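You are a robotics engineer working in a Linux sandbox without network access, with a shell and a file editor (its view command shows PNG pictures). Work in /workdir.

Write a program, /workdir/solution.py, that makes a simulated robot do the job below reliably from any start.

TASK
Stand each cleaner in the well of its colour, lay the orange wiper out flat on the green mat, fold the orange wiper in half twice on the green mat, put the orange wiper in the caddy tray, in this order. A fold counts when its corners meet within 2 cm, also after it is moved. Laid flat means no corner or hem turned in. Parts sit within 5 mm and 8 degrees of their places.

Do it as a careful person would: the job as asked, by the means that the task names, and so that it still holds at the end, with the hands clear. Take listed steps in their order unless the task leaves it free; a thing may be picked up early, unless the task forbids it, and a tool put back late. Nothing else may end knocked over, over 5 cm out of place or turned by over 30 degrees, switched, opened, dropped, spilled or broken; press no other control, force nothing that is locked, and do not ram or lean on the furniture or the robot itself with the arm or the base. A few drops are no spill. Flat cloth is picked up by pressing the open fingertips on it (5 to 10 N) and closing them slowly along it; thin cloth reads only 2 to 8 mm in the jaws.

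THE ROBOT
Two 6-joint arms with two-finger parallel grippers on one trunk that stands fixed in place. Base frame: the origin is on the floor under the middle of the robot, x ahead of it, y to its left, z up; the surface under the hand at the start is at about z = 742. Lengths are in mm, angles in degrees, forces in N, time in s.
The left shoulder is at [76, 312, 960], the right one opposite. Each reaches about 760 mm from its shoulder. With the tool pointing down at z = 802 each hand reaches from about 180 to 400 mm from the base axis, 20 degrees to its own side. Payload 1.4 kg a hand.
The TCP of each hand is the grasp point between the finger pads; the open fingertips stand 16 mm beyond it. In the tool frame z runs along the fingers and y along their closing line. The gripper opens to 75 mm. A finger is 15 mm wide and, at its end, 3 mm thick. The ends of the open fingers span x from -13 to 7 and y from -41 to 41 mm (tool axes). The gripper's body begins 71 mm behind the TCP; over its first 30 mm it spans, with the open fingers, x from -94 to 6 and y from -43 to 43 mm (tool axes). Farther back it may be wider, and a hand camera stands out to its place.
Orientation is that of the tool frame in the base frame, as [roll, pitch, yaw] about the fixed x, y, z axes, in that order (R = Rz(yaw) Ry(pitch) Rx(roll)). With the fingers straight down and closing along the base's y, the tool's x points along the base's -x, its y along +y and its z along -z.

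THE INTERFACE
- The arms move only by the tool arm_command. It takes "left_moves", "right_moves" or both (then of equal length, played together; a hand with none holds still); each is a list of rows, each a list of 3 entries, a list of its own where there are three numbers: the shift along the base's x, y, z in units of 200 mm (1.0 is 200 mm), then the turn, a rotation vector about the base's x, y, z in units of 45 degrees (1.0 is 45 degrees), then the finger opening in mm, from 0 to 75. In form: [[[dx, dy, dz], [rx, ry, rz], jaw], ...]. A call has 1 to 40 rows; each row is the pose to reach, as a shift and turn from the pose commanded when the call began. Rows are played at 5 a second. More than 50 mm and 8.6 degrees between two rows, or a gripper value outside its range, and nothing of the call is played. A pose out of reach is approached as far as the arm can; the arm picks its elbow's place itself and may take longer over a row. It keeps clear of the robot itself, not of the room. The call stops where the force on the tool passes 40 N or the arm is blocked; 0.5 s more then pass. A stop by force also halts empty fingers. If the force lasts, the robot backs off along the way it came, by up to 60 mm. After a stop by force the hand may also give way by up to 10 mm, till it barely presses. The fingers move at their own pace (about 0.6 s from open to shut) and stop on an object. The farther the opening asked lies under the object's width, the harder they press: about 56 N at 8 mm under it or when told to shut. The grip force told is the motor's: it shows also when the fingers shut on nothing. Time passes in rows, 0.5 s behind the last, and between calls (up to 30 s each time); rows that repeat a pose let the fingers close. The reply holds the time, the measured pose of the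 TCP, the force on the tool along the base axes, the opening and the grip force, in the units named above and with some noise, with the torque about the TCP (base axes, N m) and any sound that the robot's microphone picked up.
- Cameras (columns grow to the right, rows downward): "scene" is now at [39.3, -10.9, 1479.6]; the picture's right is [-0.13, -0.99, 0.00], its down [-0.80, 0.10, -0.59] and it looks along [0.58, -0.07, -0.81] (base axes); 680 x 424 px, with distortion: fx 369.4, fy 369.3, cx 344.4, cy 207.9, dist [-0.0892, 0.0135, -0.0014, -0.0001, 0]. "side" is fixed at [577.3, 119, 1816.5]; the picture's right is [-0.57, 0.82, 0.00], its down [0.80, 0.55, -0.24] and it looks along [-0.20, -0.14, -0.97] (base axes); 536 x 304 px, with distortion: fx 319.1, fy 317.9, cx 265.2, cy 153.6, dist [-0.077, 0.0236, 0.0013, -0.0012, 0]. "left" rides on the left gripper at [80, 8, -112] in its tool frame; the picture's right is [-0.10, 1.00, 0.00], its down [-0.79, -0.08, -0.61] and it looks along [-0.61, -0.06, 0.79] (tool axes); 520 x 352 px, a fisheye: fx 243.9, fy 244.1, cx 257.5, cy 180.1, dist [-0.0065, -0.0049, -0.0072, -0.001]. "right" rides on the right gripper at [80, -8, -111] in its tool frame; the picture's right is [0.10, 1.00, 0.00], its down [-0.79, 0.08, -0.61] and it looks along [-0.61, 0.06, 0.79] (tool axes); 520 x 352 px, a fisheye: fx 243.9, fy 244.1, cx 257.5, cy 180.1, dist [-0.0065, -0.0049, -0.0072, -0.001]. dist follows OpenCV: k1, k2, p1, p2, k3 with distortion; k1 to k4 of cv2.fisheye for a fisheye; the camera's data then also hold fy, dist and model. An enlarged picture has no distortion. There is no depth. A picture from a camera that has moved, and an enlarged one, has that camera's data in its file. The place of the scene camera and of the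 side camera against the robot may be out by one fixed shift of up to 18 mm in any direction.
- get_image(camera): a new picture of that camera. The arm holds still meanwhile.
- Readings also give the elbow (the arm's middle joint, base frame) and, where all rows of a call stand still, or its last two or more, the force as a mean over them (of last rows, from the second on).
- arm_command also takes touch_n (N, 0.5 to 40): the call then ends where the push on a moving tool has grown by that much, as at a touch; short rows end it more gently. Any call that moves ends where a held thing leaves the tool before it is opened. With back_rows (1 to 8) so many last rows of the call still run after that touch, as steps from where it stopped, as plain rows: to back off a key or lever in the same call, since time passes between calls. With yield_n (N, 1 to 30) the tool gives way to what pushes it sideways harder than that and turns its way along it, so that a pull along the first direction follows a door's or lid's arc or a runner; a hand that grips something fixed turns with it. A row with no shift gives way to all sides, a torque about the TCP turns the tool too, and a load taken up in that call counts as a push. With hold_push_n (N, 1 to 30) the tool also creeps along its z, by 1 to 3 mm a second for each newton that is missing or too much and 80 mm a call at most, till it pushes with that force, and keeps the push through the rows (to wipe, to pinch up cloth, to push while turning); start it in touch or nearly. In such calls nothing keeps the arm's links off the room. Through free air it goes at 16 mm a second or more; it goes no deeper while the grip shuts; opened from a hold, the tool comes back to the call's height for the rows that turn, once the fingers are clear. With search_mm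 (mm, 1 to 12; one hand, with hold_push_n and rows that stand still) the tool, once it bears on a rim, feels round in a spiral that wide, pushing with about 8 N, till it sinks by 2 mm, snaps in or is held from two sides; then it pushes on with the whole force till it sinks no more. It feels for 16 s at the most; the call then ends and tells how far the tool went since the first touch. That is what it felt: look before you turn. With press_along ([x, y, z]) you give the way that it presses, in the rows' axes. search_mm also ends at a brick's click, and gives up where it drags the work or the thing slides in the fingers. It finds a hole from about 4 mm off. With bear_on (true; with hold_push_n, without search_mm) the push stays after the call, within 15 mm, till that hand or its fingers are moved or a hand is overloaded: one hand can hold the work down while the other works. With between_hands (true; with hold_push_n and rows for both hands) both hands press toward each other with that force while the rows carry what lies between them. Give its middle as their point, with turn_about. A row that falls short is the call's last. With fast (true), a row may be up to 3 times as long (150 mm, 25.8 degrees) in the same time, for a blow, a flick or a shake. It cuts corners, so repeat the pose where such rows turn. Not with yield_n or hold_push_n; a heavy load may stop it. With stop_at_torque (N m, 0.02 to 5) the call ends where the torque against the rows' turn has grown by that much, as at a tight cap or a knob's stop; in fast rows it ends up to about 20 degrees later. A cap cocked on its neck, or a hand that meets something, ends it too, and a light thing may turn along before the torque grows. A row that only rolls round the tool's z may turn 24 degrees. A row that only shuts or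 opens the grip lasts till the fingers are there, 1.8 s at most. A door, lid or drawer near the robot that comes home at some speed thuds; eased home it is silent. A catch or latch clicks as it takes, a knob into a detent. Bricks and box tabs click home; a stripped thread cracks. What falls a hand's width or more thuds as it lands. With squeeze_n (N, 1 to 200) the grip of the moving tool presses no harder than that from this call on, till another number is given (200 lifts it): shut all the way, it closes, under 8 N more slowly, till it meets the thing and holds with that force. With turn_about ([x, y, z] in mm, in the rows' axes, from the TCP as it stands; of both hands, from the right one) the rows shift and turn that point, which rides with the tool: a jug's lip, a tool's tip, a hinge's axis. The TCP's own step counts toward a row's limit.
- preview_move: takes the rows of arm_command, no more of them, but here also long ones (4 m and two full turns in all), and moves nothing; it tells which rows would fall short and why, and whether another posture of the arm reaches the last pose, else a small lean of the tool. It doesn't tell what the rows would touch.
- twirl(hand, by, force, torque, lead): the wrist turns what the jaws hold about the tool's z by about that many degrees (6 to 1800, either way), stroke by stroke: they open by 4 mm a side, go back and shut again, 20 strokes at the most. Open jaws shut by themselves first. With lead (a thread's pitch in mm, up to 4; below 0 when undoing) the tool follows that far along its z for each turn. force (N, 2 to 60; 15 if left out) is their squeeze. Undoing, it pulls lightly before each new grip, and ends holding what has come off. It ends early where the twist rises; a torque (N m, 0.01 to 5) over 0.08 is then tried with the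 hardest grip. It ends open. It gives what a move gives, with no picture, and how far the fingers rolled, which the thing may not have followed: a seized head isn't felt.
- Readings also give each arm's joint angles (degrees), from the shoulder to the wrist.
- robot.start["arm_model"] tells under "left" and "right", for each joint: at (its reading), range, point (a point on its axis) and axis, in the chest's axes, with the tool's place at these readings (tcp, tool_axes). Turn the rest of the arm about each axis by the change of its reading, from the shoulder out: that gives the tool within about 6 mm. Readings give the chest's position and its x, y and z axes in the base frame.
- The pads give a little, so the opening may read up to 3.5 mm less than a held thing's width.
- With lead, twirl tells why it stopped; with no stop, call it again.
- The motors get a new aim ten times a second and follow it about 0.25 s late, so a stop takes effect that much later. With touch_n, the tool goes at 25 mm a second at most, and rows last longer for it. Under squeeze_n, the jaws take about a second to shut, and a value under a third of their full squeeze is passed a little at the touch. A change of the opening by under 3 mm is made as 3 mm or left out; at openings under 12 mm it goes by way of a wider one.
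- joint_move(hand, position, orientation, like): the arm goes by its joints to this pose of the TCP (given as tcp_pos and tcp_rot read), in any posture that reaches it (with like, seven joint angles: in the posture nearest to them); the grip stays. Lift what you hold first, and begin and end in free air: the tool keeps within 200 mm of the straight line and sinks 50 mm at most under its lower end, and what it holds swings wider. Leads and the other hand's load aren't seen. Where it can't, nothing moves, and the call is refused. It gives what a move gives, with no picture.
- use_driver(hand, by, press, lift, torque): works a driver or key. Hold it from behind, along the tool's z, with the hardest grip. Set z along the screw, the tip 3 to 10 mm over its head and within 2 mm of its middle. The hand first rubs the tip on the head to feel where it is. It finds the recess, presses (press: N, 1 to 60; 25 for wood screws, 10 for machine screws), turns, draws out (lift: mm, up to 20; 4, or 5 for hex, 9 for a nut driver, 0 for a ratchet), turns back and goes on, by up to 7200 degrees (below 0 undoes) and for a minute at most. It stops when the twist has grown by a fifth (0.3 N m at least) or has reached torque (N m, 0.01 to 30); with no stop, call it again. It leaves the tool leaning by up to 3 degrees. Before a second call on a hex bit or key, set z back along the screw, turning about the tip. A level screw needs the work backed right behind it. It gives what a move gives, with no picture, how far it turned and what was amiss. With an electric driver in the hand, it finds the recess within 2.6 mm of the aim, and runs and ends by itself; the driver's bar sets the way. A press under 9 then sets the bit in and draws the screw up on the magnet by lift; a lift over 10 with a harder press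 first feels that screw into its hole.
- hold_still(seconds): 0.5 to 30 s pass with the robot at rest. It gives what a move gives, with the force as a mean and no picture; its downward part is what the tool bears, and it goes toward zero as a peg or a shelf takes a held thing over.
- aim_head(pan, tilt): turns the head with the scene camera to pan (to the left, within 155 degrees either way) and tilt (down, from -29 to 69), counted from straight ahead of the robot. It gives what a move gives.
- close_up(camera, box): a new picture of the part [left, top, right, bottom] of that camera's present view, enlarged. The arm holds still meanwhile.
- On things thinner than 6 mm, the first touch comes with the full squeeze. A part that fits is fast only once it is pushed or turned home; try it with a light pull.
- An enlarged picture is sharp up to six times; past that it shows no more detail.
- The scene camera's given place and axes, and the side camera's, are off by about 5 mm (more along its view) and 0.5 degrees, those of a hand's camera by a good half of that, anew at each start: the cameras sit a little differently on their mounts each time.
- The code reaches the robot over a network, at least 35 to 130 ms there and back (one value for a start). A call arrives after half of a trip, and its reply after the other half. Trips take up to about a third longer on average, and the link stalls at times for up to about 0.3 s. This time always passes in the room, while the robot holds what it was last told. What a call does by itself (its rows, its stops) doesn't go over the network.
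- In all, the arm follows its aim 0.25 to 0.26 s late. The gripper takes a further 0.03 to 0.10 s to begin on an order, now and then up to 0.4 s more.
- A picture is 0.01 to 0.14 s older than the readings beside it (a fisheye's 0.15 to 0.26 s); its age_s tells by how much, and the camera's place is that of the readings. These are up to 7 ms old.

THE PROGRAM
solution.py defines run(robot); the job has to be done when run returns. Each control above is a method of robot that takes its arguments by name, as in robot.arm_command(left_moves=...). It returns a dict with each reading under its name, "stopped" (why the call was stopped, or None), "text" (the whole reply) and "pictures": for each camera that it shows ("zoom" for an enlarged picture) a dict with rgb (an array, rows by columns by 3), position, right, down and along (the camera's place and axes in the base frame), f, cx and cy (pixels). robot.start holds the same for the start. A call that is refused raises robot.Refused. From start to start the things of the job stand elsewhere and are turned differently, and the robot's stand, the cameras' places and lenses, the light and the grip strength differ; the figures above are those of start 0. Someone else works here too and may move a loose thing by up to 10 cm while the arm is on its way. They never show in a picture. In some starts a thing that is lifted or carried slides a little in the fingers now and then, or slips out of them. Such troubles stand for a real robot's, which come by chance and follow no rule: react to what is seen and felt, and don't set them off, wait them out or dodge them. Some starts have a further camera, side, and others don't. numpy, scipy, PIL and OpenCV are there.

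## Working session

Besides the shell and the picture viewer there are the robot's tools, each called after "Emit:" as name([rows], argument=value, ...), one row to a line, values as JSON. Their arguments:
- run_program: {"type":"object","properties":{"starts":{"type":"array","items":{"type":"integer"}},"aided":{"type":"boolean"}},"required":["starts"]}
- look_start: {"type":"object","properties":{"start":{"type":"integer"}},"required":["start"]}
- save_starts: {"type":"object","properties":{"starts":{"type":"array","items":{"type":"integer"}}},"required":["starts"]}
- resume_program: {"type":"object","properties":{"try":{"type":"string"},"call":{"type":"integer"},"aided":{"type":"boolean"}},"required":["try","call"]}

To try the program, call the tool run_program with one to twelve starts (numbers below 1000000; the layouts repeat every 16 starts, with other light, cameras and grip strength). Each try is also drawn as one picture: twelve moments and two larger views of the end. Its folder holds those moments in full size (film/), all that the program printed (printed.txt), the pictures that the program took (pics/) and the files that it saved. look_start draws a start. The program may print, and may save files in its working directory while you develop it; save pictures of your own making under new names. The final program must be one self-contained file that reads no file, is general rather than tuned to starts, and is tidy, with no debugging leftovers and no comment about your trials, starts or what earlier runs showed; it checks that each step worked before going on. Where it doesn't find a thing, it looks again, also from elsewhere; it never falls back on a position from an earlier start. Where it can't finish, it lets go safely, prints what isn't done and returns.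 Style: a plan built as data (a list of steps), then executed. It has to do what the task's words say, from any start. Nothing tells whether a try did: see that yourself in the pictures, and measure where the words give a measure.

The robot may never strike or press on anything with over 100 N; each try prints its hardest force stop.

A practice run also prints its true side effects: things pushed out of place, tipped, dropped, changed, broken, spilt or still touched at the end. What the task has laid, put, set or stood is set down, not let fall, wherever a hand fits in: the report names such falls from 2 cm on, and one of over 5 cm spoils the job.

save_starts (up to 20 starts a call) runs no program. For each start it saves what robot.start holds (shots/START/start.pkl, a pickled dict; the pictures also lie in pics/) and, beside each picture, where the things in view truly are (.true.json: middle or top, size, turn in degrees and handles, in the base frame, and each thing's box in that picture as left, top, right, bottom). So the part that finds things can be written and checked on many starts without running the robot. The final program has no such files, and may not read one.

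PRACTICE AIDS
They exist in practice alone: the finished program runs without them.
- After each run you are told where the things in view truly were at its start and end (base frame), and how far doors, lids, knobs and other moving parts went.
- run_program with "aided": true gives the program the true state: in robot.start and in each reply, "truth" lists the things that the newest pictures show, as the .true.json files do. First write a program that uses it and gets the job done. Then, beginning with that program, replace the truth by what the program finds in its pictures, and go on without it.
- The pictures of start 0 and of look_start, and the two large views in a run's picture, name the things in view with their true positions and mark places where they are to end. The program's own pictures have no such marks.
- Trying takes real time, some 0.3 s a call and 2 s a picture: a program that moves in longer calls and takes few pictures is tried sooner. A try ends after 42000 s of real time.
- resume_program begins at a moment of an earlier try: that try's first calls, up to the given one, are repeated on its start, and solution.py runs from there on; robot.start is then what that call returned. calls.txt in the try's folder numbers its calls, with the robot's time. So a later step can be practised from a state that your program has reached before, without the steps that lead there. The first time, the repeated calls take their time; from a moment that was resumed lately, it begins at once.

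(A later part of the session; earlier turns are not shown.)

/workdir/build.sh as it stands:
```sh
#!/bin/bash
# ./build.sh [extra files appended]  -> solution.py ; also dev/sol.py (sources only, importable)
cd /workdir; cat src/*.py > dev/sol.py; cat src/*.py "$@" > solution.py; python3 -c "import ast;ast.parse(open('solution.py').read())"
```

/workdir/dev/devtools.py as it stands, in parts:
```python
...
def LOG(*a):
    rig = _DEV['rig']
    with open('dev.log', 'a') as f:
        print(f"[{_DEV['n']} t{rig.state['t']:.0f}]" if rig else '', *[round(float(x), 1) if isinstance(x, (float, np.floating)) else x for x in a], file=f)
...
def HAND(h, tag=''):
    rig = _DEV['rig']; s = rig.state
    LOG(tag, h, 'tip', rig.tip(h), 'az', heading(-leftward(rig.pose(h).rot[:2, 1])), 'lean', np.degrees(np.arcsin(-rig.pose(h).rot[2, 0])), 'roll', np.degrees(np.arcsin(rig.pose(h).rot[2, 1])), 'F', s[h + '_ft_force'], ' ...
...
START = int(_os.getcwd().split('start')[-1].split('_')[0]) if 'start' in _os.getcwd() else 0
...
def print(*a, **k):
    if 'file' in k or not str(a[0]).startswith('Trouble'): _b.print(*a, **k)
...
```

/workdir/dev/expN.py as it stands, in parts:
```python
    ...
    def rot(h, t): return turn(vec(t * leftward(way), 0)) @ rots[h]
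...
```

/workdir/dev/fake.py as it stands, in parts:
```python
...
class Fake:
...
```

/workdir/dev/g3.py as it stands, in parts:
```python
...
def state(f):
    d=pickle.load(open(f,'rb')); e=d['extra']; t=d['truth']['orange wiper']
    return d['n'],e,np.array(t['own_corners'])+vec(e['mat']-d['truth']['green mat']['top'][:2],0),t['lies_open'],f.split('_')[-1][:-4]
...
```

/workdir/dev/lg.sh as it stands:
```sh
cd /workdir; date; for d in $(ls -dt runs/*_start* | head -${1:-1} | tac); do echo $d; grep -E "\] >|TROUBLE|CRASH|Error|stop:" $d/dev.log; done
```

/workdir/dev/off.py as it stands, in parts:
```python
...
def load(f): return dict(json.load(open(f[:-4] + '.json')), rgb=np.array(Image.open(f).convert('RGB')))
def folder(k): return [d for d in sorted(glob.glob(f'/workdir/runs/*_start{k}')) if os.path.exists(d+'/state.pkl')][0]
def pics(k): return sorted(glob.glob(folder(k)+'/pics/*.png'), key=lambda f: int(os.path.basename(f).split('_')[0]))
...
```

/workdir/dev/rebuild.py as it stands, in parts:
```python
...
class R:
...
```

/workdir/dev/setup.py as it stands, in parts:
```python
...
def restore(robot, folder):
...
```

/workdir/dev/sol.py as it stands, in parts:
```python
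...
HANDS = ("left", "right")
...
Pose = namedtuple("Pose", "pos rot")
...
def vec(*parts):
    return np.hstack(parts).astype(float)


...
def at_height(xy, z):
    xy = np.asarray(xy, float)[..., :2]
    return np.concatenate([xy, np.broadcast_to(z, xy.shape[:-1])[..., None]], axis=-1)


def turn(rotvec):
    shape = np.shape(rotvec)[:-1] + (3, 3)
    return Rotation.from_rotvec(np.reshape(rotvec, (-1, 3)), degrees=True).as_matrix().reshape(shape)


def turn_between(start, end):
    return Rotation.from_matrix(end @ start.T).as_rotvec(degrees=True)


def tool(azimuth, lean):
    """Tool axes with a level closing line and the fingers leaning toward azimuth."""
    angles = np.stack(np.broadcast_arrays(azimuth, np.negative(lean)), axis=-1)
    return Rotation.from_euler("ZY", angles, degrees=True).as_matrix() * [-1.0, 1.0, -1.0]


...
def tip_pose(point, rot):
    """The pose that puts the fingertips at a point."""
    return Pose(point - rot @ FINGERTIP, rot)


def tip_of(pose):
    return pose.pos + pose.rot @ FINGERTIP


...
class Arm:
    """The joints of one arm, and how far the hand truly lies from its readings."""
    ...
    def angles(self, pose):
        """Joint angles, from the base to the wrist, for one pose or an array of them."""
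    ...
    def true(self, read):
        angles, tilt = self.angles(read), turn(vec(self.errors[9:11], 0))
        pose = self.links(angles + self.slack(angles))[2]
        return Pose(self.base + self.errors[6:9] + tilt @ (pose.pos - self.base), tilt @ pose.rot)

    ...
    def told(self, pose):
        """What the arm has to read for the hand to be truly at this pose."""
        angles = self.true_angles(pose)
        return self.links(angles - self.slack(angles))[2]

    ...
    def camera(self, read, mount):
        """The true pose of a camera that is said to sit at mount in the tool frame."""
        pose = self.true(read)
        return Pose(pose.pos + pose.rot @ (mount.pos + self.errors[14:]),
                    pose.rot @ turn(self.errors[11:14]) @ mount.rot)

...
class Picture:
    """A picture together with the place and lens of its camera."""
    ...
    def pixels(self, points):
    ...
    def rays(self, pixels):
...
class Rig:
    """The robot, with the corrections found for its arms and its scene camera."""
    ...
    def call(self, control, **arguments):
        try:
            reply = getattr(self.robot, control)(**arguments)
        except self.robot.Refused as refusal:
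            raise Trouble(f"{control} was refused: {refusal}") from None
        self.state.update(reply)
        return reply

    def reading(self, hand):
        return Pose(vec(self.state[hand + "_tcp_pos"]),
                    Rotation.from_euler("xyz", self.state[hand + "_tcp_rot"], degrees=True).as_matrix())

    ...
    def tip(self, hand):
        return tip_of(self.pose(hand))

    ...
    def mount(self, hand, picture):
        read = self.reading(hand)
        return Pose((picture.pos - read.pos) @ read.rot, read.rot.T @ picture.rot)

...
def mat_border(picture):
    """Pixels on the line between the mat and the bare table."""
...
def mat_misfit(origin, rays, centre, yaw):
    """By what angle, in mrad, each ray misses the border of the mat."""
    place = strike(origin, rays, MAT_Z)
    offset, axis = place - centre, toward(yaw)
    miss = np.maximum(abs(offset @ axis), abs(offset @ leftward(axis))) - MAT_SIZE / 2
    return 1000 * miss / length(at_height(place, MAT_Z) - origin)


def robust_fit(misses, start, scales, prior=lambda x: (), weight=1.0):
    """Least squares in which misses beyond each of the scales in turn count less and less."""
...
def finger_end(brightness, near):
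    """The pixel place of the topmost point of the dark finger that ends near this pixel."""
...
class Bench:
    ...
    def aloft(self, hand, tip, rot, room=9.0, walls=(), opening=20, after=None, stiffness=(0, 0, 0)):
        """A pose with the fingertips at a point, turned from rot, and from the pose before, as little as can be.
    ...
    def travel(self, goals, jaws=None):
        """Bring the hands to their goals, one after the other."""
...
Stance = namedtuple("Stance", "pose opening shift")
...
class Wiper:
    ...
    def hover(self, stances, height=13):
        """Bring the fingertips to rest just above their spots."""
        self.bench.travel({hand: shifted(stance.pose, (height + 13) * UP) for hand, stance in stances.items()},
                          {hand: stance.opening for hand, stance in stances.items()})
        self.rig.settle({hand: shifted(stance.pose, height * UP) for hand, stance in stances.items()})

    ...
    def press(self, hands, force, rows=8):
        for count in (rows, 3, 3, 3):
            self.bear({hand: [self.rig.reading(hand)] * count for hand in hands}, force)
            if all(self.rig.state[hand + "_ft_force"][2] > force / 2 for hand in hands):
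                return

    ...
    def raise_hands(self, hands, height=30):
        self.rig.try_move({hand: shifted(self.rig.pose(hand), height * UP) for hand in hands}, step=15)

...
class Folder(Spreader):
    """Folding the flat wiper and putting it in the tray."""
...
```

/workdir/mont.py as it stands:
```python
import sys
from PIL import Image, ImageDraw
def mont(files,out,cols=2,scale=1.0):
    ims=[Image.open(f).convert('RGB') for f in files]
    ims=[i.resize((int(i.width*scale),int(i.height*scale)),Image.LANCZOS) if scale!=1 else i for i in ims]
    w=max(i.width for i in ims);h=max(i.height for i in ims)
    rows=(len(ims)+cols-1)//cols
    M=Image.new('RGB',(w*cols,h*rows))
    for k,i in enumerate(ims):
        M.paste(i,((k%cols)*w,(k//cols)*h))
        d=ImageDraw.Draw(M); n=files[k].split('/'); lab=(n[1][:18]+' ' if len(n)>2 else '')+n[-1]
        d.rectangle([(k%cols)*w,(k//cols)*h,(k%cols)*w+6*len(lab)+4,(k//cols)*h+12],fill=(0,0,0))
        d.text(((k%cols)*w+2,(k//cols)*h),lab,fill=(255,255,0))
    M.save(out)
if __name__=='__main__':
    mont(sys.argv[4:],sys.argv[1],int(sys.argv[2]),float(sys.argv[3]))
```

```bash
cd /workdir; grep -n -A22 "^def robust_fit" src/*.py | cut -d- -f3-; grep -n -A14 "^def mat_border\|^def mat_misfit" src/*.py | cut -d- -f3-;  P=runs/141_start279/pics; python mont.py v/m.png 3 1 $(ls $P/*_right.png | sort -t/ -k4 -n | sed -n 2,7p)
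```

```text
src/30_vision.py:59:def robust_fit(misses, start, scales, prior=lambda x: (), weight=1.0):
    """Least squares in which misses beyond each of the scales in turn count less and less."""
    def residuals(x, scale):
        miss = misses(x)
        return vec(weight * scale * np.sign(miss) * np.sqrt(np.log1p((miss / scale) ** 2)), prior(x))

    for scale in scales:
        start = optimize.least_squares(residuals, start, args=(scale,), x_scale="jac", max_nfev=40).x
    return start


def finger_end(brightness, near):
    """The pixel place of the topmost point of the dark finger that ends near this pixel."""
    grid = near + np.stack(np.meshgrid(np.arange(-22, 22.1, 0.25), np.arange(-20, 32.1, 0.25)), axis=-1)
    patch = sample(brightness, grid)
    dark = np.percentile(patch, 6)
    finger = largest(patch < dark + 0.35 * (np.percentile(patch, 55) - dark))
    return grid[finger][:12].mean(axis=0)
src/30_vision.py:36:def mat_border(picture):
    """Pixels on the line between the mat and the bare table."""
    border = outline(largest(mask_of(picture, "mat")))
    if len(border) < 100:
        return border[:0]
    normal = leftward(unit(np.roll(border, -3, axis=0) - np.roll(border, 3, axis=0)))
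    across = border[:, None] + normal[:, None] * np.arange(-4, 4.1, 0.25)[:, None]
    rgb = sample(picture.rgb, across)
    grey = rgb.mean(axis=-1)
    dark, light = grey[:, :4].mean(axis=1), grey[:, -4:].mean(axis=1)
    good = (light > dark + 35) & (rgb[:, -1, 2] > 0.72 * light) & picture.inside(border, 5)
    share = np.clip((grey - dark[:, None]) / np.maximum(light - dark, 1)[:, None], 0, 1)
    return (border + normal * (4.125 - 0.25 * share.sum(axis=1))[:, None])[good]


src/30_vision.py:51:def mat_misfit(origin, rays, centre, yaw):
    """By what angle, in mrad, each ray misses the border of the mat."""
    place = strike(origin, rays, MAT_Z)
    offset, axis = place - centre, toward(yaw)
    miss = np.maximum(abs(offset @ axis), abs(offset @ leftward(axis))) - MAT_SIZE / 2
    return 1000 * miss / length(at_height(place, MAT_Z) - origin)


def robust_fit(misses, start, scales, prior=lambda x: (), weight=1.0):
    """Least squares in which misses beyond each of the scales in turn count less and less."""
    def residuals(x, scale):
        miss = misses(x)
        return vec(weight * scale * np.sign(miss) * np.sqrt(np.log1p((miss / scale) ** 2)), prior(x))

    for scale in scales:
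```

View /workdir/v/m.png

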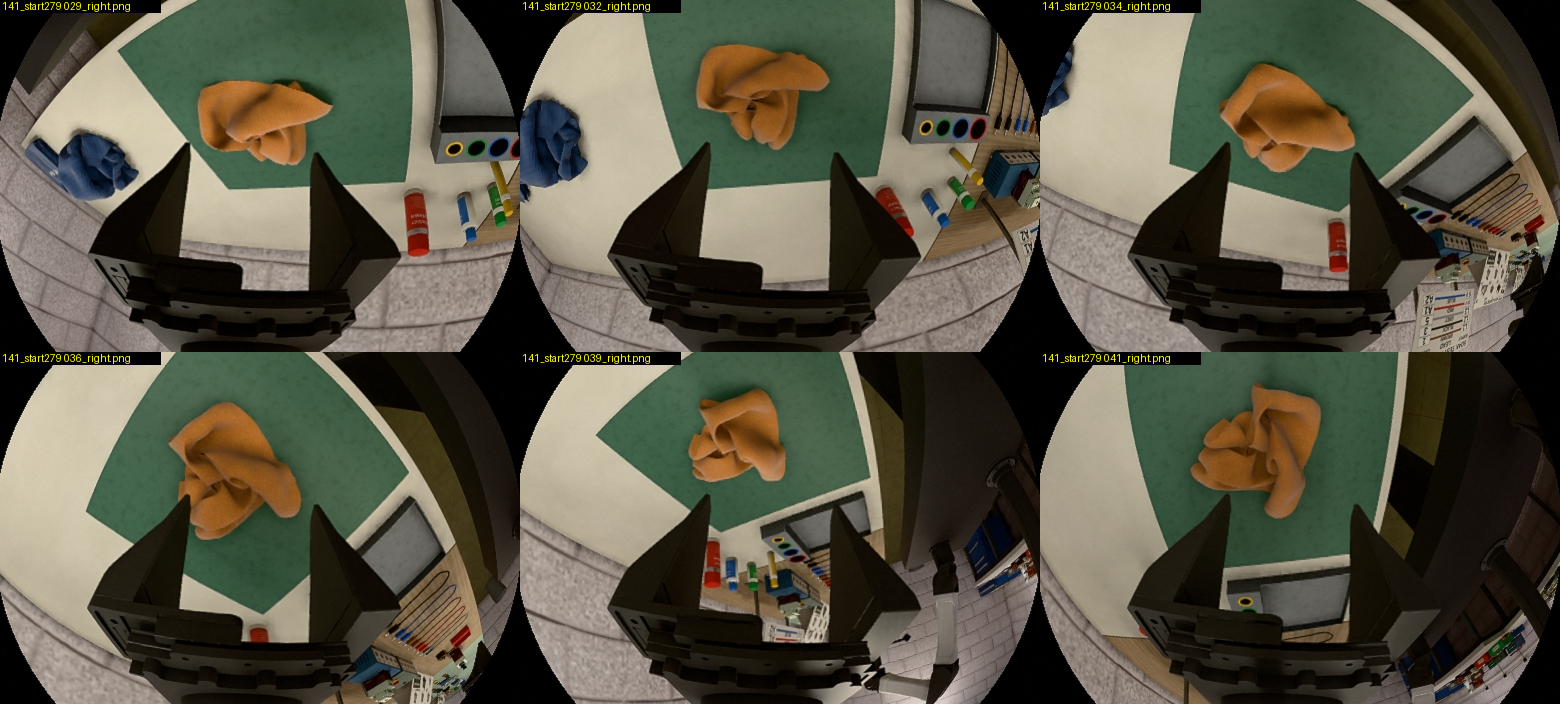

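```bash
cd /workdir; cat > dev/c1.py <<'P'
# gather calibration views of clean runs
exec(open('/workdir/dev/off.py').read())
D={}
for k in range(244,280):
    rig=Rig(Fake(k)); s=pickle.load(open(folder(k)+'/state.pkl','rb'))
    for h in HANDS:
        views=[]; br=0; m=rig.mounts[h]
        for f in [f for f in pics(k) if f.endswith(f'_{h}.png')][1:7]:
            q=Picture(load(f)); rot=q.rot@m.rot.T; br=np.maximum(br,q.rgb.max(-1)); b=mat_border(q)[::3]
            views.append(((q.pos-rot@m.pos,rot),q.rays(b)@q.rot))
        q.pos,q.rot=m; ends=np.array([vec(5,side*40,16) for side in (-1,1)]); seen=np.array([finger_end(br,n) for n in q.pixels(ends)]); q.rgb=None
        D[k,h]=dict(views=views,mount=tuple(m),pic=q.__dict__,ends=ends,seen=seen,mat=s['mat'],yaw=s['yaw'],true=vec(s['truth']['green mat']['top'][:2]),old=s['errors'][h])
pickle.dump(D,open('/workdir/dev/calib.pkl','wb'))
P
time python dev/c1.py
cat > dev/c2.py <<'P'
exec(open('/workdir/dev/off.py').read())
D=pickle.load(open('/workdir/dev/calib.pkl','rb'))
def fit(k,h,spread,true=True):
    d=D[k,h]; arm=Arm(h); mount=Pose(*d['mount']); picture=Picture.__new__(Picture); picture.__dict__.update(d['pic'])
    mat,yaw=(d['true'],0) if true else (d['mat'],d['yaw'])
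    def misses(x):
        arm.errors=Arm.USUAL_ERRORS+x*spread
        cams=[(arm.camera(Pose(*r),mount),rays) for r,rays in d['views']]
        return vec(*[mat_misfit(e.pos,rays@e.rot.T,mat,yaw) for e,rays in cams])
    def prior(x):
        e=x*spread; picture.pos,picture.rot=mount.pos+e[14:],turn(e[11:14])@mount.rot
        return vec(x,(picture.pixels(d['ends'])-d['seen']).ravel()/0.7)
    x=robust_fit(misses,(d['old']-Arm.USUAL_ERRORS)/spread,(15,4),prior,weight=1/12)
    return arm,np.median(abs(misses(x)))
if __name__=='__main__':
  wide=vec(2,2,2,5,5,5,40,40,40,.2,.3,.3,.3,.3,2.8,2.8,2.8)
  for k in (247,263,279,250,266,253,269,274):
    for sp in (Arm.ERROR_SPREAD,wide):
        a,r=fit(k,'right',sp); p=tip_pose(vec(290,-220,744),tool(93,5)); d=tip_of(p)-tip_of(a.told(p))
        print(k%16,k,f'{r:.2f}',a.errors-Arm.USUAL_ERRORS,d.round())
P
time python dev/c2.py
```

```text
7 247 2.15 [-0.8  0.9  0.5  7.4  1.   2.4 18.4  1.2  4.   0.1  0.3 -0.6 -0.3 -0.2  2.7 -1.9 -2.1] [-18. -18.  -1.]
7 247 1.32 [ -4.2   0.6  -2.5  11.8   1.9   6.2  26.6  16.  -22.6   0.1   0.3   0.3  -0.1  -0.    3.3   0.1  -4.1] [  1. -11. -19.]
7 263 1.67 [-0.6  0.5  0.8  7.4  1.2  1.8 17.3  0.1  2.1  0.1  0.2 -0.2 -0.2 -0.1 -0.6 -3.1  0.2] [-21. -19.  -2.]
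7 263 1.81 [ -3.    1.   -5.4  14.5   2.1   3.7  30.    8.3 -27.3   0.    0.3  -0.2   0.2  -0.1  -1.   -3.1  -0.7] [ 10. -10. -18.]
7 279 1.53 [-0.4 -0.   0.7  7.7  2.2  1.9 10.5 -5.   4.5  0.   0.2 -0.2  0.3  0.1 -2.5  4.9  0.4] [-27. -20.   3.]
7 279 1.30 [ -1.8   0.1  -3.3  12.9   3.2   3.2  34.4  -7.8 -24.5  -0.1   0.   -1.   -0.3  -0.2  -2.2   3.    2.6] [  7. -24. -17.]
10 250 1.11 [ -0.3  -0.3  -0.5  -4.    0.8  -0.5 -15.1  -1.1   2.6  -0.1  -0.   -0.3   0.1  -0.1  -1.1   0.9  -1.7] [4. 8. 6.]
10 250 1.27 [ -0.4   1.4   0.7  -6.6   0.4  -0.5 -18.3   0.4  14.3  -0.    0.2  -0.2  -0.   -0.1  -0.7   1.3  -2.1] [-4.  6.  7.]
10 266 0.75 [ -0.1  -0.1  -0.4  -4.6   0.7  -0.1 -17.   -3.2  -0.   -0.2   0.1  -0.1  -0.1  -0.2   0.9   4.6  -0.9] [3. 7. 1.]
10 266 0.73 [  0.2   0.8   0.4  -6.2   0.4  -0.3 -18.9  -3.7   7.2  -0.1   0.1  -0.   -0.1  -0.2   0.8   4.7  -0.7] [-2.  5.  3.]
13 253 0.75 [-0.2  0.4  0.3  2.7  0.3  0.5 17.1  3.6  0.6  0.1  0.2  0.1  0.1  0.1  2.   0.  -2.2] [ 1. -4.  0.]
13 253 0.58 [-0.2  0.9 -0.3  3.1  0.4  0.3 18.6  3.4  0.2  0.   0.2  0.2  0.1  0.1  2.1  0.  -2.4] [ 4. -4. -1.]
13 269 1.17 [-0.1  0.2  0.2  2.6  0.4  0.8 13.7  0.8 -0.2  0.   0.3  0.3 -0.3  0.1 -0.3  0.3 -4.9] [-0. -6.  0.]
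13 269 1.23 [ 0.   0.4 -0.5  3.3  0.5  0.5 15.5 -0.6 -2.5 -0.   0.3  0.3 -0.3  0.1 -0.   0.3 -5.2] [ 3. -6. -1.]
2 274 0.91 [ 0.3  0.1 -0.   0.1 -2.1 -2.2  1.6  5.  -1.3  0.1  0.2  0.2 -0.3  0.   1.3  1.9 -1.5] [-0. -1.  1.]
2 274 0.89 [ 0.2  0.2 -0.1  0.2 -2.2 -2.1  1.3  5.9 -1.9  0.1  0.2  0.2 -0.3  0.   1.4  1.9 -1.6] [ 0. -1.  1.]
real	0m11.569s
user	0m10.312s
sys	0m1.078s

real	0m13.101s
user	0m25.719s
sys	0m0.036s
```

```bash
cd /workdir; sed -i '/_DEV.get("depth", 14)/d' src/70_spread.py; cat > dev/expI.py <<'P'
def run2(robot):
    rig, bench, _ = restore(robot, f'/workdir/runs/141_start{START}'); w = Folder(bench); out = []; h = 'right'
    for x, y, z, az, lean, touch in ((260,-260,800,90,5,1),(260,-120,830,90,5,1),(400,-280,800,90,0,1),(500,-240,810,90,0,1),(500,-240,830,0,15,0),(400,-30,810,90,20,1),(400,-30,820,10,10,0),(390,-40,800,-70,0,1),(340,150,860,-50,0,0),(280,-200,810,-60,0,1),(280,-250,830,10,0,1),(330,-200,900,100,0,0),(330,-200,900,-80,0,0)):
        try:
            bench.travel({h: bench.aloft(h, vec(x, y, z), tool(az, lean))}, {h: 75 if not touch else 10})
            p = Picture(rig.call("get_image", camera=h)["pictures"][h]); b = mat_border(p)[::3]; r = tuple(rig.reading(h)); t = None
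            if touch:
                pose = tip_pose(at_height(rig.tip(h), 744), rig.pose(h).rot); w.hover({h: Stance(pose, 10, 0)}, 28); w.press([h], 8, 12); t = tuple(rig.reading(h)); HAND(h, '> touch'); w.raise_hands([h], 40)
            out.append((r, p.rays(b) @ p.rot if len(b) else None, t))
        except Trouble as e: LOG('>', x, y, e)
    _pickle.dump(out, open('/workdir/dev/extra279.pkl', 'wb')); _pickle.dump(out, open('extra279.pkl', 'wb'))
P
./build.sh dev/devtools.py dev/setup.py dev/expI.py
```

```text
(no output)
```

Emit:
resume_program(try="141_start279", call=213, aided=true)

```text
start 279: the program ran to its end; ended at 476 s after 63 calls; force stops 0; side effects: none; picture: runs/145_start279/film.png
truly, at the start (base frame, mm): contact cleaner can middle [645.0, 67.0, 802.0], turned -102.0 degrees; alcohol bottle middle [666.0, 193.0, 790.0], turned 33.0 degrees; swab tube middle [633.0, 260.0, 785.0], turned -95.0 degrees; grease pen middle [547.0, 226.0, 795.0], turned -104.0 degrees; orange wiper middle [417.0, -176.0, 760.0], its own corners [[520.0, -158.0, 743.0], [464.0, -223.0, 743.0], [378.0, -210.0, 743.0], [403.0, -65.0, 752.0]], 25% lying open; green mat top [410.0, -145.0, 742.0], turned 90.0 degrees; caddy tray top [344.0, 180.0, 744.0], turned 90.0 degrees; blue lead middle [344.0, 483.0, 743.0]; black lead middle [344.0, 381.0, 743.0]; brown lead middle [344.0, 585.0, 743.0]; blue plug middle [472.0, 459.0, 746.0], turned -90.0 degrees; blue plug middle [472.0, 507.0, 746.0], turned -90.0 degrees; black plug middle [472.0, 405.0, 746.0], turned -90.0 degrees; brown plug middle [472.0, 561.0, 746.0], turned -90.0 degrees; black plug middle [472.0, 357.0, 746.0], turned -90.0 degrees; brown plug middle [472.0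, 609.0, 746.0], turned -90.0 degrees
truly, at the end (base frame, mm): contact cleaner can middle [474.0, 248.0, 807.0], turned -141.0 degrees; alcohol bottle middle [474.0, 193.0, 795.0], turned -36.0 degrees; swab tube middle [474.0, 146.0, 790.0], turned -165.0 degrees; grease pen middle [474.0, 107.0, 800.0], turned -114.0 degrees; orange wiper middle [411.0, -96.0, 745.0], its own corners [[264.0, -237.0, 749.0], [287.0, 52.0, 746.0], [566.0, 29.0, 759.0], [469.0, -235.0, 746.0]], 86% lying open; green mat top [410.0, -145.0, 742.0], turned 90.0 degrees; caddy tray top [344.0, 180.0, 744.0], turned 90.0 degrees; blue lead middle [344.0, 483.0, 743.0]; brown lead middle [344.0, 585.0, 743.0]; black lead middle [344.0, 381.0, 743.0]; blue plug middle [472.0, 507.0, 746.0], turned -90.0 degrees; blue plug middle [472.0, 459.0, 746.0], turned -90.0 degrees; brown plug middle [472.0, 561.0, 746.0], turned -90.0 degrees; black plug middle [472.0, 405.0, 746.0], turned -90.0 degrees; brown plug middle [472.0, 609.0, 746.0], turned -90.0 degrees; black plug middle [472.0, 357.0, 746.0], turned -90.0 degrees
```

```bash
cd /workdir; dev/lg.sh; ls -la dev/extra279.pkl
```

```text
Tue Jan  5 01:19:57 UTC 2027
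runs/145_start279
[5 t387] > touch right tip [ 259.3 -260.4  759.4] az 89.0 lean 4.3 roll -0.4 F [0.1, 0.6, 9.0] w 10.1 0.1
[11 t396] > touch right tip [ 260.1 -120.3  760.1] az 89.7 lean 4.9 roll 0.5 F [-1.3, -2.1, 10.0] w 9.9 0.1
[17 t405] > touch right tip [ 397.2 -279.5  755.5] az 90.0 lean 0.1 roll 0.1 F [-1.9, 1.0, 10.0] w 9.9 0.1
[23 t413] > touch right tip [ 500.2 -240.8  755.2] az 90.4 lean -0.3 roll 0.3 F [1.5, 1.0, 9.1] w 10.1 0.1
[31 t427] > touch right tip [400.  -31.6 760.5] az 89.1 lean 19.9 roll 0.0 F [-0.5, -1.3, 10.7] w 9.3 0.1
[39 t440] > touch right tip [388.5 -40.7 757.9] az -70.2 lean -0.2 roll -0.8 F [0.6, -1.0, 9.9] w 10.1 0.0
[47 t452] > touch right tip [ 277.  -203.1  758.3] az -60.3 lean 0.4 roll -0.6 F [-0.3, -0.6, 11.0] w 10.4 0.0
[54 t464] > touch right tip [ 280.6 -251.   755.6] az 9.9 lean -0.7 roll -0.2 F [-1.3, -1.6, 8.5] w 10.4 0.1
-rw-r--r-- 1 agent agent 47026 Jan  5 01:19 dev/extra279.pkl
```

```bash
cd /workdir; cat > dev/c3.py <<'P'
__name__='x'; exec(open('/workdir/dev/c2.py').read())
E=pickle.load(open('/workdir/dev/extra279.pkl','rb')); d=D[279,'right']; base=list(d['views']); extra=[(r,rays) for r,rays,t in E if rays is not None and len(rays)>20]
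wide=vec(2,2,2,5,5,5,40,40,40,.2,.3,.3,.3,.3,2.8,2.8,2.8); mount=Pose(*d['mount'])
def touch(a): return np.array([tip_of(a.true(Pose(*t)))[2] for r,_,t in E if t is not None])
d['views']=base+extra; full,r=fit(279,'right',wide); print('all',r,full.errors-Arm.USUAL_ERRORS,touch(full))
for (r,rays) in d['views']:
    r=Pose(*r); cam=full.camera(r,mount); tip=tip_of(full.true(r))
    def misses(x): R=turn(x[3:]); return mat_misfit(tip+x[:3]+R@(cam.pos-tip),rays@(R@cam.rot).T,d['true'],0)
    x=robust_fit(misses,np.zeros(6),(15,4),lambda x:x/vec(10,10,10,2,2,2),weight=1/4)
    print(tip_of(r).round(),full.angles(r).round(),len(rays),'err',(tip-tip_of(r)+x[:3]).round(),(turn_between(r.rot,full.true(r).rot)+x[3:]),'res',x)
d['views']=base
for name,sp in [('wide',wide)]+[(f's{s}',Arm.ERROR_SPREAD*np.where(np.arange(17)<9,s,1)) for s in (1,2,3,4,6)]:
    a,r=fit(279,'right',sp); dv=np.array([tip_of(a.true(Pose(*r)))-tip_of(full.true(Pose(*r))) for r,_ in extra])
    print(name,(a.errors-Arm.USUAL_ERRORS)[:9],touch(a),dv.mean(0),dv.std(0))
P
python dev/c3.py
```

```text
all 2.628928231736152 [-0.5  4.8 -4.4 10.1  1.8  1.1 12.4 -4.2  0.2  0.2 -0.5 -0.   0.1 -0.3 -2.1  5.6  1. ] [752.8 749.2 742.4 738.  743.1 740.7 749.1 746.3]
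[298. -54. 930.] [ 52.  14.  97.  66. -24. -81.] 173 err [  5. -27.  -2.] [-7.4  8.8  0.9] res [13.9 -0.1  0.7  0.2  1.2  0.6]
[ 395. -132.  990.] [ 23.  20.  75.  74.  -1. -34.] 157 err [-17. -15.  -3.] [-2.6 10.   1. ] res [ 0.  -0.2  0.1  0.   0.2  0.3]
[ 304. -189.  934.] [ 26. -16. 127.  43.  -3.  -6.] 169 err [-17. -14.  -6.] [-2.9 10.5  1.6] res [-1.7  0.8 -2.8  0.4  1.   0.5]
[ 390. -162.  928.] [24. 28. 77. 73.  0. 10.] 170 err [-16. -15.   3.] [-2.7  9.9  0.5] res [-0.1 -0.8  0.2 -0.2  0.   0.1]
[ 339. -276.  987.] [ -1.  -5. 105.  68.  21.  58.] 155 err [-16.   1.   2.] [2.1 9.5 1.1] res [ 0.   2.   0.3  0.  -0.   0.5]
[ 418. -187.  951.] [23. 27. 74. 78.  1. 61.] 163 err [-16. -12.  -1.] [-1.9  9.9  0.3] res [ 0.3  2.1 -0.2  0.4  0.  -0. ]
[ 282. -252.  799.] [ 21.  -2. 148.  24.   2.  66.] 201 err [-16. -16.  -4.] [-1.4 10.7  0.9] res [-2.2 -5.5 -4.8  0.5  1.1  0.2]
[275. -91. 826.] [ 49.  10. 126.  31.   2.  40.] 64 err [  4. -25.  -6.] [-6.6  6.7  1.5] res [11.1  0.  -3.5  0.3 -0.8  0.9]
[ 422. -276.  799.] [ 11.  25. 115.  32.  -2.  77.] 273 err [-16.  -8.  -8.] [ 0.1 10.2  0.8] res [ 0.2 -0.4  0.2  0.2  0.1  0.2]
[ 524. -236.  810.] [14. 44. 80. 48. -2. 75.] 273 err [-20. -11. -14.] [-0.1 10.5  0.8] res [-0.1 -0.9 -0.   0.5  0.1  0.2]
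[ 524. -237.  832.] [  8.  35.  90.  32.  -4. -10.] 128 err [-20.  -8. -17.] [ 0.1 10.8  1.8] res [ 0.   0.2 -0.1  0.1  0.4  0.7]
[419.  -9. 816.] [38. 34. 96. 28. 14. 48.] 41 err [-11. -24. -15.] [-5.3  8.2  0.8] res [ 1.9 -0.   2.4  0.2 -0.4 -0.1]
[418.  -4. 821.] [ 39.  39.  85.  38.  -6. -30.] 54 err [-14. -27. -13.] [-5.9  9.6  1.3] res [ 0.  -0.8  1.3 -0.   0.8  0.5]
[413. -22. 797.] [  34.   37.   95.   40.   -2. -105.] 106 err [-15. -22. -13.] [-4.1  9.1  1.1] res [-0.1 -0.   0.1  0.5 -0.1  0.6]
[352. 182. 869.] [  57.   61.   35.   73.   -6. -108.] 70 err [-15. -41. -21.] [-8.9  7.5  1.1] res [-5.6 -3.3  3.8 -0.3  0.7  0.5]
[ 304. -197.  802.] [ 15.   6. 139.  27.  -3. -78.] 78 err [-6. -9. -2.] [-0.8  9.4  1.3] res [ 9.1 -0.  -2.   0.1 -0.5  0.7]
[ 307. -245.  822.] [ 13.   7. 131.  34.  -2.  -5.] 200 err [-6. -8.  4.] [-0.4  9.5  1.3] res [ 9.5 -0.1 -0.3  0.1 -0.5  0.7]
[ 350. -184.  897.] [ 31.   7. 114.  52.  -2.  67.] 150 err [-13. -16.  -1.] [-3.6  9.5  0.3] res [ 0.4 -0.   0.3  0.2  0.1 -0.2]
[ 356. -196.  897.] [ 13.   3. 118.  52.  -2. -94.] 156 err [-9. -7. -5.] [-0.   8.9  1.3] res [ 8.   0.6 -3.7  0.4 -1.2  0.7]
wide [ -1.8   0.1  -3.3  12.9   3.2   3.2  34.4  -7.8 -24.5] [738.4 740.4 736.8 739.2 742.8 741.3 739.  736.9] [ 15.5 -10.7  -5. ] [3.5 2.5 6.4]
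s1 [-0.4 -0.   0.7  7.7  2.2  1.9 10.5 -5.   4.5] [757.5 758.  753.4 752.9 758.2 755.7 756.6 753.9] [-12.8  -2.9   8.4] [2.9 2.4 6. ]
s2 [ -2.1  -0.2  -0.1   9.6   2.8   3.7  30.8  -5.4 -12.3] [743.2 744.2 740.2 740.7 744.9 743.2 743.2 741. ] [  8.5 -12.4  -4.2] [5.6 2.7 6.1]
s3 [ -2.3  -0.2  -1.4  11.1   2.9   3.7  32.   -4.6 -17.9] [740.9 742.5 738.8 740.3 744.1 742.5 741.3 739.1] [ 11.7 -11.6  -4.5] [5.2 2.7 6.4]
s4 [ -2.1   0.   -2.9  12.5   3.1   3.5  33.2  -5.6 -22.7] [739.2 741.  737.4 739.6 743.2 741.6 739.6 737.5] [ 14.7 -10.7  -4.8] [4.2 2.6 6.3]
s6 [ -1.5   0.7  -5.7  15.    3.3   2.7  36.1  -9.6 -31.1] [736.4 738.4 734.7 737.8 741.2 739.8 737.  734.8] [19.7 -9.  -5.2] [2.8 2.7 5.9]
```

```bash
cd /workdir; cat > dev/c3.py <<'P'
__name__='x'; exec(open('/workdir/dev/c2.py').read())
E=pickle.load(open('/workdir/dev/extra279.pkl','rb')); d=D[279,'right']; base=list(d['views']); extra=[(r,rays) for r,rays,t in E if rays is not None and len(rays)>20]
wide=vec(2,2,2,5,5,5,40,40,40,.2,.3,.3,.3,.3,2.8,2.8,2.8); mount=Pose(*d['mount'])
def touch(a): return np.array([tip_of(a.true(Pose(*t)))[2] for r,_,t in E if t is not None])
print('raw touch',np.array([tip_of(Pose(*t))[2] for r,_,t in E if t is not None]))
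a,r=fit(279,'right',Arm.ERROR_SPREAD*np.where(np.arange(17)<9,2,1)); d['old']=a.errors
d['views']=base+extra; full,r=fit(279,'right',wide); print('all',r,full.errors-Arm.USUAL_ERRORS,touch(full))
for (r,rays) in d['views']:
    r=Pose(*r); cam=full.camera(r,mount); tip=tip_of(full.true(r))
    def misses(x): R=turn(x[3:]); return mat_misfit(tip+x[:3]+R@(cam.pos-tip),rays@(R@cam.rot).T,d['true'],0)
    x=robust_fit(misses,np.zeros(6),(60,15,4),lambda x:x/vec(10,10,10,2,2,2),weight=1/4)
    print(tip_of(r).round(),full.angles(r).round(),len(rays),'err',(tip-tip_of(r)+x[:3]).round(),(turn_between(r.rot,full.true(r).rot)+x[3:]),'res',x,np.percentile(abs(misses(x)),[50,80]))
d['views']=base
for name,sp in [('wide',wide)]+[(f's{s}',Arm.ERROR_SPREAD*np.where(np.arange(17)<9,s,1)) for s in (1,2,3,4)]+[(f'b{s}',Arm.ERROR_SPREAD*vec(1,1,1,2,1,1,s,s,s,np.ones(8))) for s in (2,4,8)]:
    a,r=fit(279,'right',sp); dv=np.array([tip_of(a.true(Pose(*r)))-tip_of(full.true(Pose(*r))) for r,_ in extra])
    print(name,(a.errors-Arm.USUAL_ERRORS)[:9],touch(a),dv.mean(0),dv.std(0))
P
python dev/c3.py
```

```text
raw touch [755.3 754.4 751.9 752.6 761.7 754.9 751.1 744.8]
all 2.628918212670286 [-0.5  4.8 -4.4 10.1  1.8  1.1 12.4 -4.2  0.2  0.2 -0.5 -0.   0.1 -0.3 -2.1  5.6  1. ] [752.8 749.2 742.4 738.  743.1 740.7 749.1 746.3]
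[298. -54. 930.] [ 52.  14.  97.  66. -24. -81.] 173 err [  5. -27.  -2.] [-7.4  8.8  0.9] res [13.9 -0.1  0.7  0.2  1.2  0.6] [0.3 0.6]
[ 395. -132.  990.] [ 23.  20.  75.  74.  -1. -34.] 157 err [-17. -15.  -3.] [-2.6 10.   1. ] res [ 0.  -0.2  0.1  0.   0.2  0.3] [0.3 0.6]
[ 304. -189.  934.] [ 26. -16. 127.  43.  -3.  -6.] 169 err [-17. -14.  -6.] [-2.9 10.5  1.6] res [-1.7  0.8 -2.8  0.4  1.   0.5] [0.3 0.5]
[ 390. -162.  928.] [24. 28. 77. 73.  0. 10.] 170 err [-16. -15.   3.] [-2.7  9.9  0.5] res [-0.1 -0.8  0.2 -0.2  0.   0.1] [0.3 0.5]
[ 339. -276.  987.] [ -1.  -5. 105.  68.  21.  58.] 155 err [-16.   1.   2.] [2.1 9.5 1.1] res [ 0.   2.   0.3  0.  -0.   0.5] [0.2 0.5]
[ 418. -187.  951.] [23. 27. 74. 78.  1. 61.] 163 err [-16. -12.  -1.] [-1.9  9.9  0.3] res [ 0.3  2.1 -0.2  0.4  0.  -0. ] [0.3 0.6]
[ 282. -252.  799.] [ 21.  -2. 148.  24.   2.  66.] 201 err [-16. -16.  -4.] [-1.4 10.7  0.9] res [-2.2 -5.5 -4.8  0.5  1.1  0.2] [0.4 0.8]
[275. -91. 826.] [ 49.  10. 126.  31.   2.  40.] 64 err [  4. -25.  -6.] [-6.6  6.7  1.5] res [11.1  0.  -3.5  0.3 -0.8  0.9] [0.3 0.6]
[ 422. -276.  799.] [ 11.  25. 115.  32.  -2.  77.] 273 err [-16.  -8.  -8.] [ 0.1 10.2  0.8] res [ 0.2 -0.4  0.2  0.2  0.1  0.2] [0.3 0.7]
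[ 524. -236.  810.] [14. 44. 80. 48. -2. 75.] 273 err [-20. -11. -14.] [-0.1 10.5  0.8] res [-0.1 -0.9 -0.   0.5  0.1  0.2] [0.3 0.5]
[ 524. -237.  832.] [  8.  35.  90.  32.  -4. -10.] 128 err [-20.  -8. -17.] [ 0.1 10.8  1.8] res [ 0.   0.2 -0.1  0.1  0.4  0.7] [0.3 0.5]
[419.  -9. 816.] [38. 34. 96. 28. 14. 48.] 41 err [-11. -24. -15.] [-5.3  8.2  0.8] res [ 1.9 -0.   2.4  0.2 -0.4 -0.1] [0.3 0.5]
[418.  -4. 821.] [ 39.  39.  85.  38.  -6. -30.] 54 err [-14. -27. -13.] [-5.9  9.6  1.3] res [ 0.  -0.8  1.3 -0.   0.8  0.5] [0.7 1. ]
[413. -22. 797.] [  34.   37.   95.   40.   -2. -105.] 106 err [-15. -22. -13.] [-4.1  9.1  1.1] res [-0.1 -0.   0.1  0.5 -0.1  0.6] [0.4 0.7]
[352. 182. 869.] [  57.   61.   35.   73.   -6. -108.] 70 err [-15. -41. -21.] [-8.9  7.5  1.1] res [-5.6 -3.3  3.8 -0.3  0.7  0.5] [0.1 0.3]
[ 304. -197.  802.] [ 15.   6. 139.  27.  -3. -78.] 78 err [-6. -9. -2.] [-0.8  9.4  1.3] res [ 9.1  0.  -2.   0.1 -0.5  0.7] [0.3 0.5]
[ 307. -245.  822.] [ 13.   7. 131.  34.  -2.  -5.] 200 err [-6. -8.  4.] [-0.4  9.5  1.3] res [ 9.5 -0.1 -0.3  0.1 -0.5  0.7] [0.3 0.6]
[ 350. -184.  897.] [ 31.   7. 114.  52.  -2.  67.] 150 err [-13. -16.  -1.] [-3.6  9.5  0.3] res [ 0.4  0.   0.3  0.2  0.1 -0.2] [0.4 0.8]
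[ 356. -196.  897.] [ 13.   3. 118.  52.  -2. -94.] 156 err [-9. -7. -5.] [-0.   8.9  1.3] res [ 8.   0.6 -3.7  0.4 -1.2  0.7] [0.3 0.6]
wide [ -1.8   0.1  -3.3  12.9   3.2   3.2  34.4  -7.8 -24.5] [738.4 740.4 736.8 739.2 742.8 741.3 739.  736.9] [ 15.5 -10.7  -5. ] [3.5 2.5 6.4]
s1 [-0.4 -0.   0.7  7.7  2.2  1.9 10.5 -5.   4.5] [757.5 758.  753.4 752.9 758.2 755.7 756.6 753.9] [-12.8  -2.9   8.4] [2.9 2.4 6. ]
s2 [ -2.1  -0.2  -0.1   9.6   2.8   3.7  30.8  -5.4 -12.3] [743.2 744.2 740.2 740.7 744.9 743.2 743.2 741. ] [  8.5 -12.4  -4.2] [5.6 2.7 6.1]
s3 [ -2.3  -0.2  -1.4  11.1   2.9   3.7  32.   -4.6 -17.9] [740.9 742.5 738.8 740.3 744.1 742.5 741.3 739.1] [ 11.7 -11.6  -4.5] [5.2 2.7 6.4]
s4 [ -2.1   0.   -2.9  12.5   3.1   3.5  33.2  -5.6 -22.7] [739.2 741.  737.4 739.6 743.2 741.6 739.6 737.5] [ 14.7 -10.7  -4.8] [4.2 2.6 6.3]
b2 [ -0.9  -0.1  -0.1   9.5   2.9   2.7  32.7 -12.7 -11.5] [743.5 744.5 740.2 740.5 744.9 743.2 743.6 741.2] [  7.5 -13.1  -4.1] [3.4 2.6 6. ]
b4 [ -0.7  -0.2  -0.2   9.7   3.    2.5  34.  -14.6 -12.9] [742.7 743.8 739.6 740.2 744.5 742.9 742.9 740.5] [  8.1 -13.6  -4.5] [3.  2.7 6.1]
b8 [ -0.6  -0.2  -0.2   9.7   3.    2.4  34.4 -15.1 -13.3] [742.4 743.5 739.4 740.  744.4 742.8 742.7 740.3] [  8.3 -13.8  -4.7] [2.9 2.8 6.2]
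```

```bash
cd /workdir; cat > dev/c4.py <<'P'
import os; os.environ['OMP_NUM_THREADS']=os.environ['OPENBLAS_NUM_THREADS']='1'
exec(open('/workdir/dev/off.py').read())
import time
D=pickle.load(open('/workdir/dev/calib.pkl','rb'))
def fit(k,h,spread,play=None,weight=1/12,true=True,scales=(60,15,4)):
    d=D[k,h]; arm=Arm(h); mount=Pose(*d['mount']); picture=Picture.__new__(Picture); picture.__dict__.update(d['pic'])
    mat,yaw=(d['true'],0) if true else (d['mat'],d['yaw']); n=len(d['views'])
    def misses(x):
        out=[]
        for i,(r,rays) in enumerate(d['views']):
            arm.errors=Arm.USUAL_ERRORS+x[:17]*spread
            if len(x)>17: arm.errors[:6]+=play*x[17+6*i:23+6*i]
            e=arm.camera(Pose(*r),mount); out.append(mat_misfit(e.pos,rays@e.rot.T,mat,yaw))
        arm.errors=Arm.USUAL_ERRORS+x[:17]*spread
        return vec(*out)
    def prior(x):
        e=x[:17]*spread; picture.pos,picture.rot=mount.pos+e[14:],turn(e[11:14])@mount.rot
        return vec(x,(picture.pixels(d['ends'])-d['seen']).ravel()/0.7)
    x=robust_fit(misses,np.zeros(17),scales if play is None else (60,),prior,weight=1/12 if play is not None else weight)
    if play is not None: x=robust_fit(misses,vec(x,np.zeros(6*n)),(15,4),prior,weight=weight)
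    r=np.median(abs(misses(x))); arm.play=x[17:].reshape(-1,6)*(play if play is not None else 0)
    return arm,r
def pose_fit(arm,d,r,rays):
    r=Pose(*r); cam=arm.camera(r,Pose(*d['mount'])); tip=tip_of(arm.true(r))
    def misses(x): R=turn(x[3:]); return mat_misfit(tip+x[:3]+R@(cam.pos-tip),rays@(R@cam.rot).T,d['true'],0)
    return robust_fit(misses,np.zeros(6),(60,15,4),lambda x:x/vec(30,30,30,3,3,3),weight=1/2)
S0=Arm.ERROR_SPREAD
def S(j4,b): return vec(S0[:3],j4,S0[4:6],b,b,b,S0[9:])
if __name__=='__main__':
    E=pickle.load(open('/workdir/dev/extra279.pkl','rb')); d=D[279,'right']; extra=[(r,rays) for r,rays,t in E if rays is not None and len(rays)>20]
    def touch(a): return np.array([tip_of(a.true(Pose(*t)))[2] for r,_,t in E if t is not None])
    for name,kw in dict(old=dict(spread=S0),b=dict(spread=S(3,15)),b15=dict(spread=S(3,15),scales=(60,15)),b60=dict(spread=S(3,15),scales=(60,)),gls=dict(spread=S(3,15),play=.3,weight=1/4),gls0=dict(spread=S0,play=.3,weight=1/4),glsw=dict(spread=vec(2,2,2,5,5,5,40,40,40,S0[9:]),play=.3,weight=1/4)).items():
        t=time.time(); a,r=fit(279,'right',**kw); t=time.time()-t; dv=np.array([pose_fit(a,d,*v) for v in extra])
        print(name,f'{r:.2f} {t:.0f}s',(a.errors-Arm.USUAL_ERRORS),touch(a).round(),'\n    truth-model',dv.mean(0),dv.std(0))
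        if name in('gls','glsw'): print(a.play); print(dv)
P
python dev/c4.py
```

```text
old 1.53 2s [-0.4 -0.   0.7  7.7  2.2  1.9 10.5 -5.   4.5  0.   0.2 -0.2  0.3  0.1 -2.5  4.9  0.4] [757. 758. 753. 753. 758. 756. 757. 754.] 
    truth-model [ 8.4 -0.2 -2.2  0.   0.2 -0.1] [10.4  1.7  4.1  0.6  0.9  0.4]
b 1.89 1s [ -0.7  -0.2  -0.3   9.7   3.    2.5  33.7 -14.  -12.9  -0.1   0.   -1.   -0.5  -0.2  -2.1   3.    3.6] [743. 744. 740. 740. 745. 743. 743. 741.] 
    truth-model [-1.2  2.3  2.2 -0.2  0.2 -0.4] [7.1 4.  4.3 0.7 0.6 0.4]
b15 2.59 1s [ -1.1  -0.7  -0.8  10.6   2.9   2.4  33.7  -9.6 -14.4  -0.1   0.4  -0.9  -0.4  -0.3  -2.6   3.2   3.9] [743. 745. 741. 743. 747. 745. 744. 742.] 
    truth-model [-1.9  1.5  2.  -0.2  0.2 -0.2] [7.2 3.3 4.1 0.6 0.6 0.3]
b60 2.84 1s [ -1.2  -0.8  -0.9  10.7   2.9   2.4  33.6  -8.8 -14.7  -0.2   0.4  -0.9  -0.4  -0.3  -2.7   3.4   4.1] [743. 745. 741. 743. 747. 746. 744. 742.] 
    truth-model [-1.9  1.3  1.9 -0.2  0.3 -0.1] [7.2 3.1 4.1 0.6 0.6 0.3]
gls 0.28 1s [-0.5  0.5  0.2  9.5  2.3  1.8 39.9 -2.5 -7.6 -0.   0.3 -0.2  0.   0.1 -2.3  4.8  1.4] [745. 745. 740. 738. 743. 741. 744. 742.] 
    truth-model [-1.7 -1.1  2.3  0.3  0.2  0.1] [7.2 1.5 3.3 0.4 0.6 0.2]
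[[ 0.1  0.1 -0.  -0.   0.   0.3]
 [-0.2 -0.   0.   0.1 -0.2 -0. ]
 [ 0.1 -0.1 -0.1 -0.1  0.1  0. ]
 [-0.3  0.1  0.2  0.1 -0.  -0.2]
 [ 0.  -0.1 -0.2 -0.1 -0.2  0.1]
 [ 0.   0.2  0.2  0.1  0.4 -0.1]]
[[  1.4  -1.5   2.6   0.1   0.5  -0.1]
 [ -1.1  -0.    0.4   0.1  -0.2   0.4]
 [  2.   -0.1   2.1   0.    1.2   0.1]
 [ -9.3  -1.7  -4.4   0.    0.6  -0.1]
 [  0.   -1.7   0.8   0.3   0.1   0.2]
 [  0.6   0.    0.8   0.1   0.3  -0.1]
 [  0.   -5.4   8.    1.5   0.1   0. ]
 [ -7.6  -0.    6.9   0.2  -1.    0.2]
 [-22.1   0.    6.   -0.    0.5  -0. ]
 [  2.6   0.   -0.6   0.1  -0.2   0.3]
 [  3.2  -2.    0.4   0.5  -0.    0.1]
 [  6.5   0.    5.3   0.2   1.1  -0.2]
 [  1.4  -2.2   1.1   0.2  -0.7   0.3]]
gls0 0.31 2s [-1.3  1.2  0.8  7.4  2.   2.8 28.5  0.9  2.3  0.   0.5 -0.3  0.   0.  -2.9  4.8  2.1] [750. 749. 742. 739. 744. 742. 748. 746.] 
    truth-model [ 0.7 -0.7  1.7  0.2  0.2 -0. ] [7.9 1.8 3.4 0.4 0.6 0.2]
glsw 0.28 2s [-2.1  1.3  0.7  8.4  2.1  3.4 33.6  6.1 -4.  -0.   0.1 -0.3 -0.1  0.1 -1.9  4.7  1.2] [745. 744. 738. 735. 740. 738. 744. 742.] 
    truth-model [-0.8 -0.8  2.7  0.3  0.2  0.1] [9.6 2.2 3.7 0.4 0.6 0.2]
[[ 0.1  0.  -0.  -0.   0.   0.2]
 [-0.1 -0.   0.   0.  -0.1 -0. ]
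 [ 0.2 -0.  -0.1 -0.1  0.2  0.1]
 [-0.3  0.   0.1  0.1 -0.2 -0.2]
 [ 0.1 -0.1 -0.1 -0.1 -0.1  0.1]
 [ 0.   0.1  0.2  0.1  0.3 -0.1]]
[[  2.1  -4.    3.5   0.3   0.5  -0.1]
 [ -2.   -0.    0.7   0.1  -0.2   0.4]
 [  5.1   0.9   5.3   0.1   1.1   0.1]
 [ -5.2   2.4  -2.6   0.1   0.6  -0.2]
 [  0.    2.1  -1.    0.4   0.1   0.2]
 [ -0.    0.   -0.    0.2   0.3  -0.2]
 [  0.   -4.9   7.3   1.6   0.2   0.1]
 [ -8.7   0.    7.9   0.3  -1.    0.3]
 [-29.6   0.    8.    0.    0.7   0.1]
 [  7.7  -0.   -1.8   0.1  -0.2   0.3]
 [  8.2  -2.8   0.5   0.5  -0.1   0.1]
 [  7.7  -0.    6.3   0.2   1.   -0.3]
 [  4.2  -3.4   0.8   0.2  -0.8   0.3]]
```

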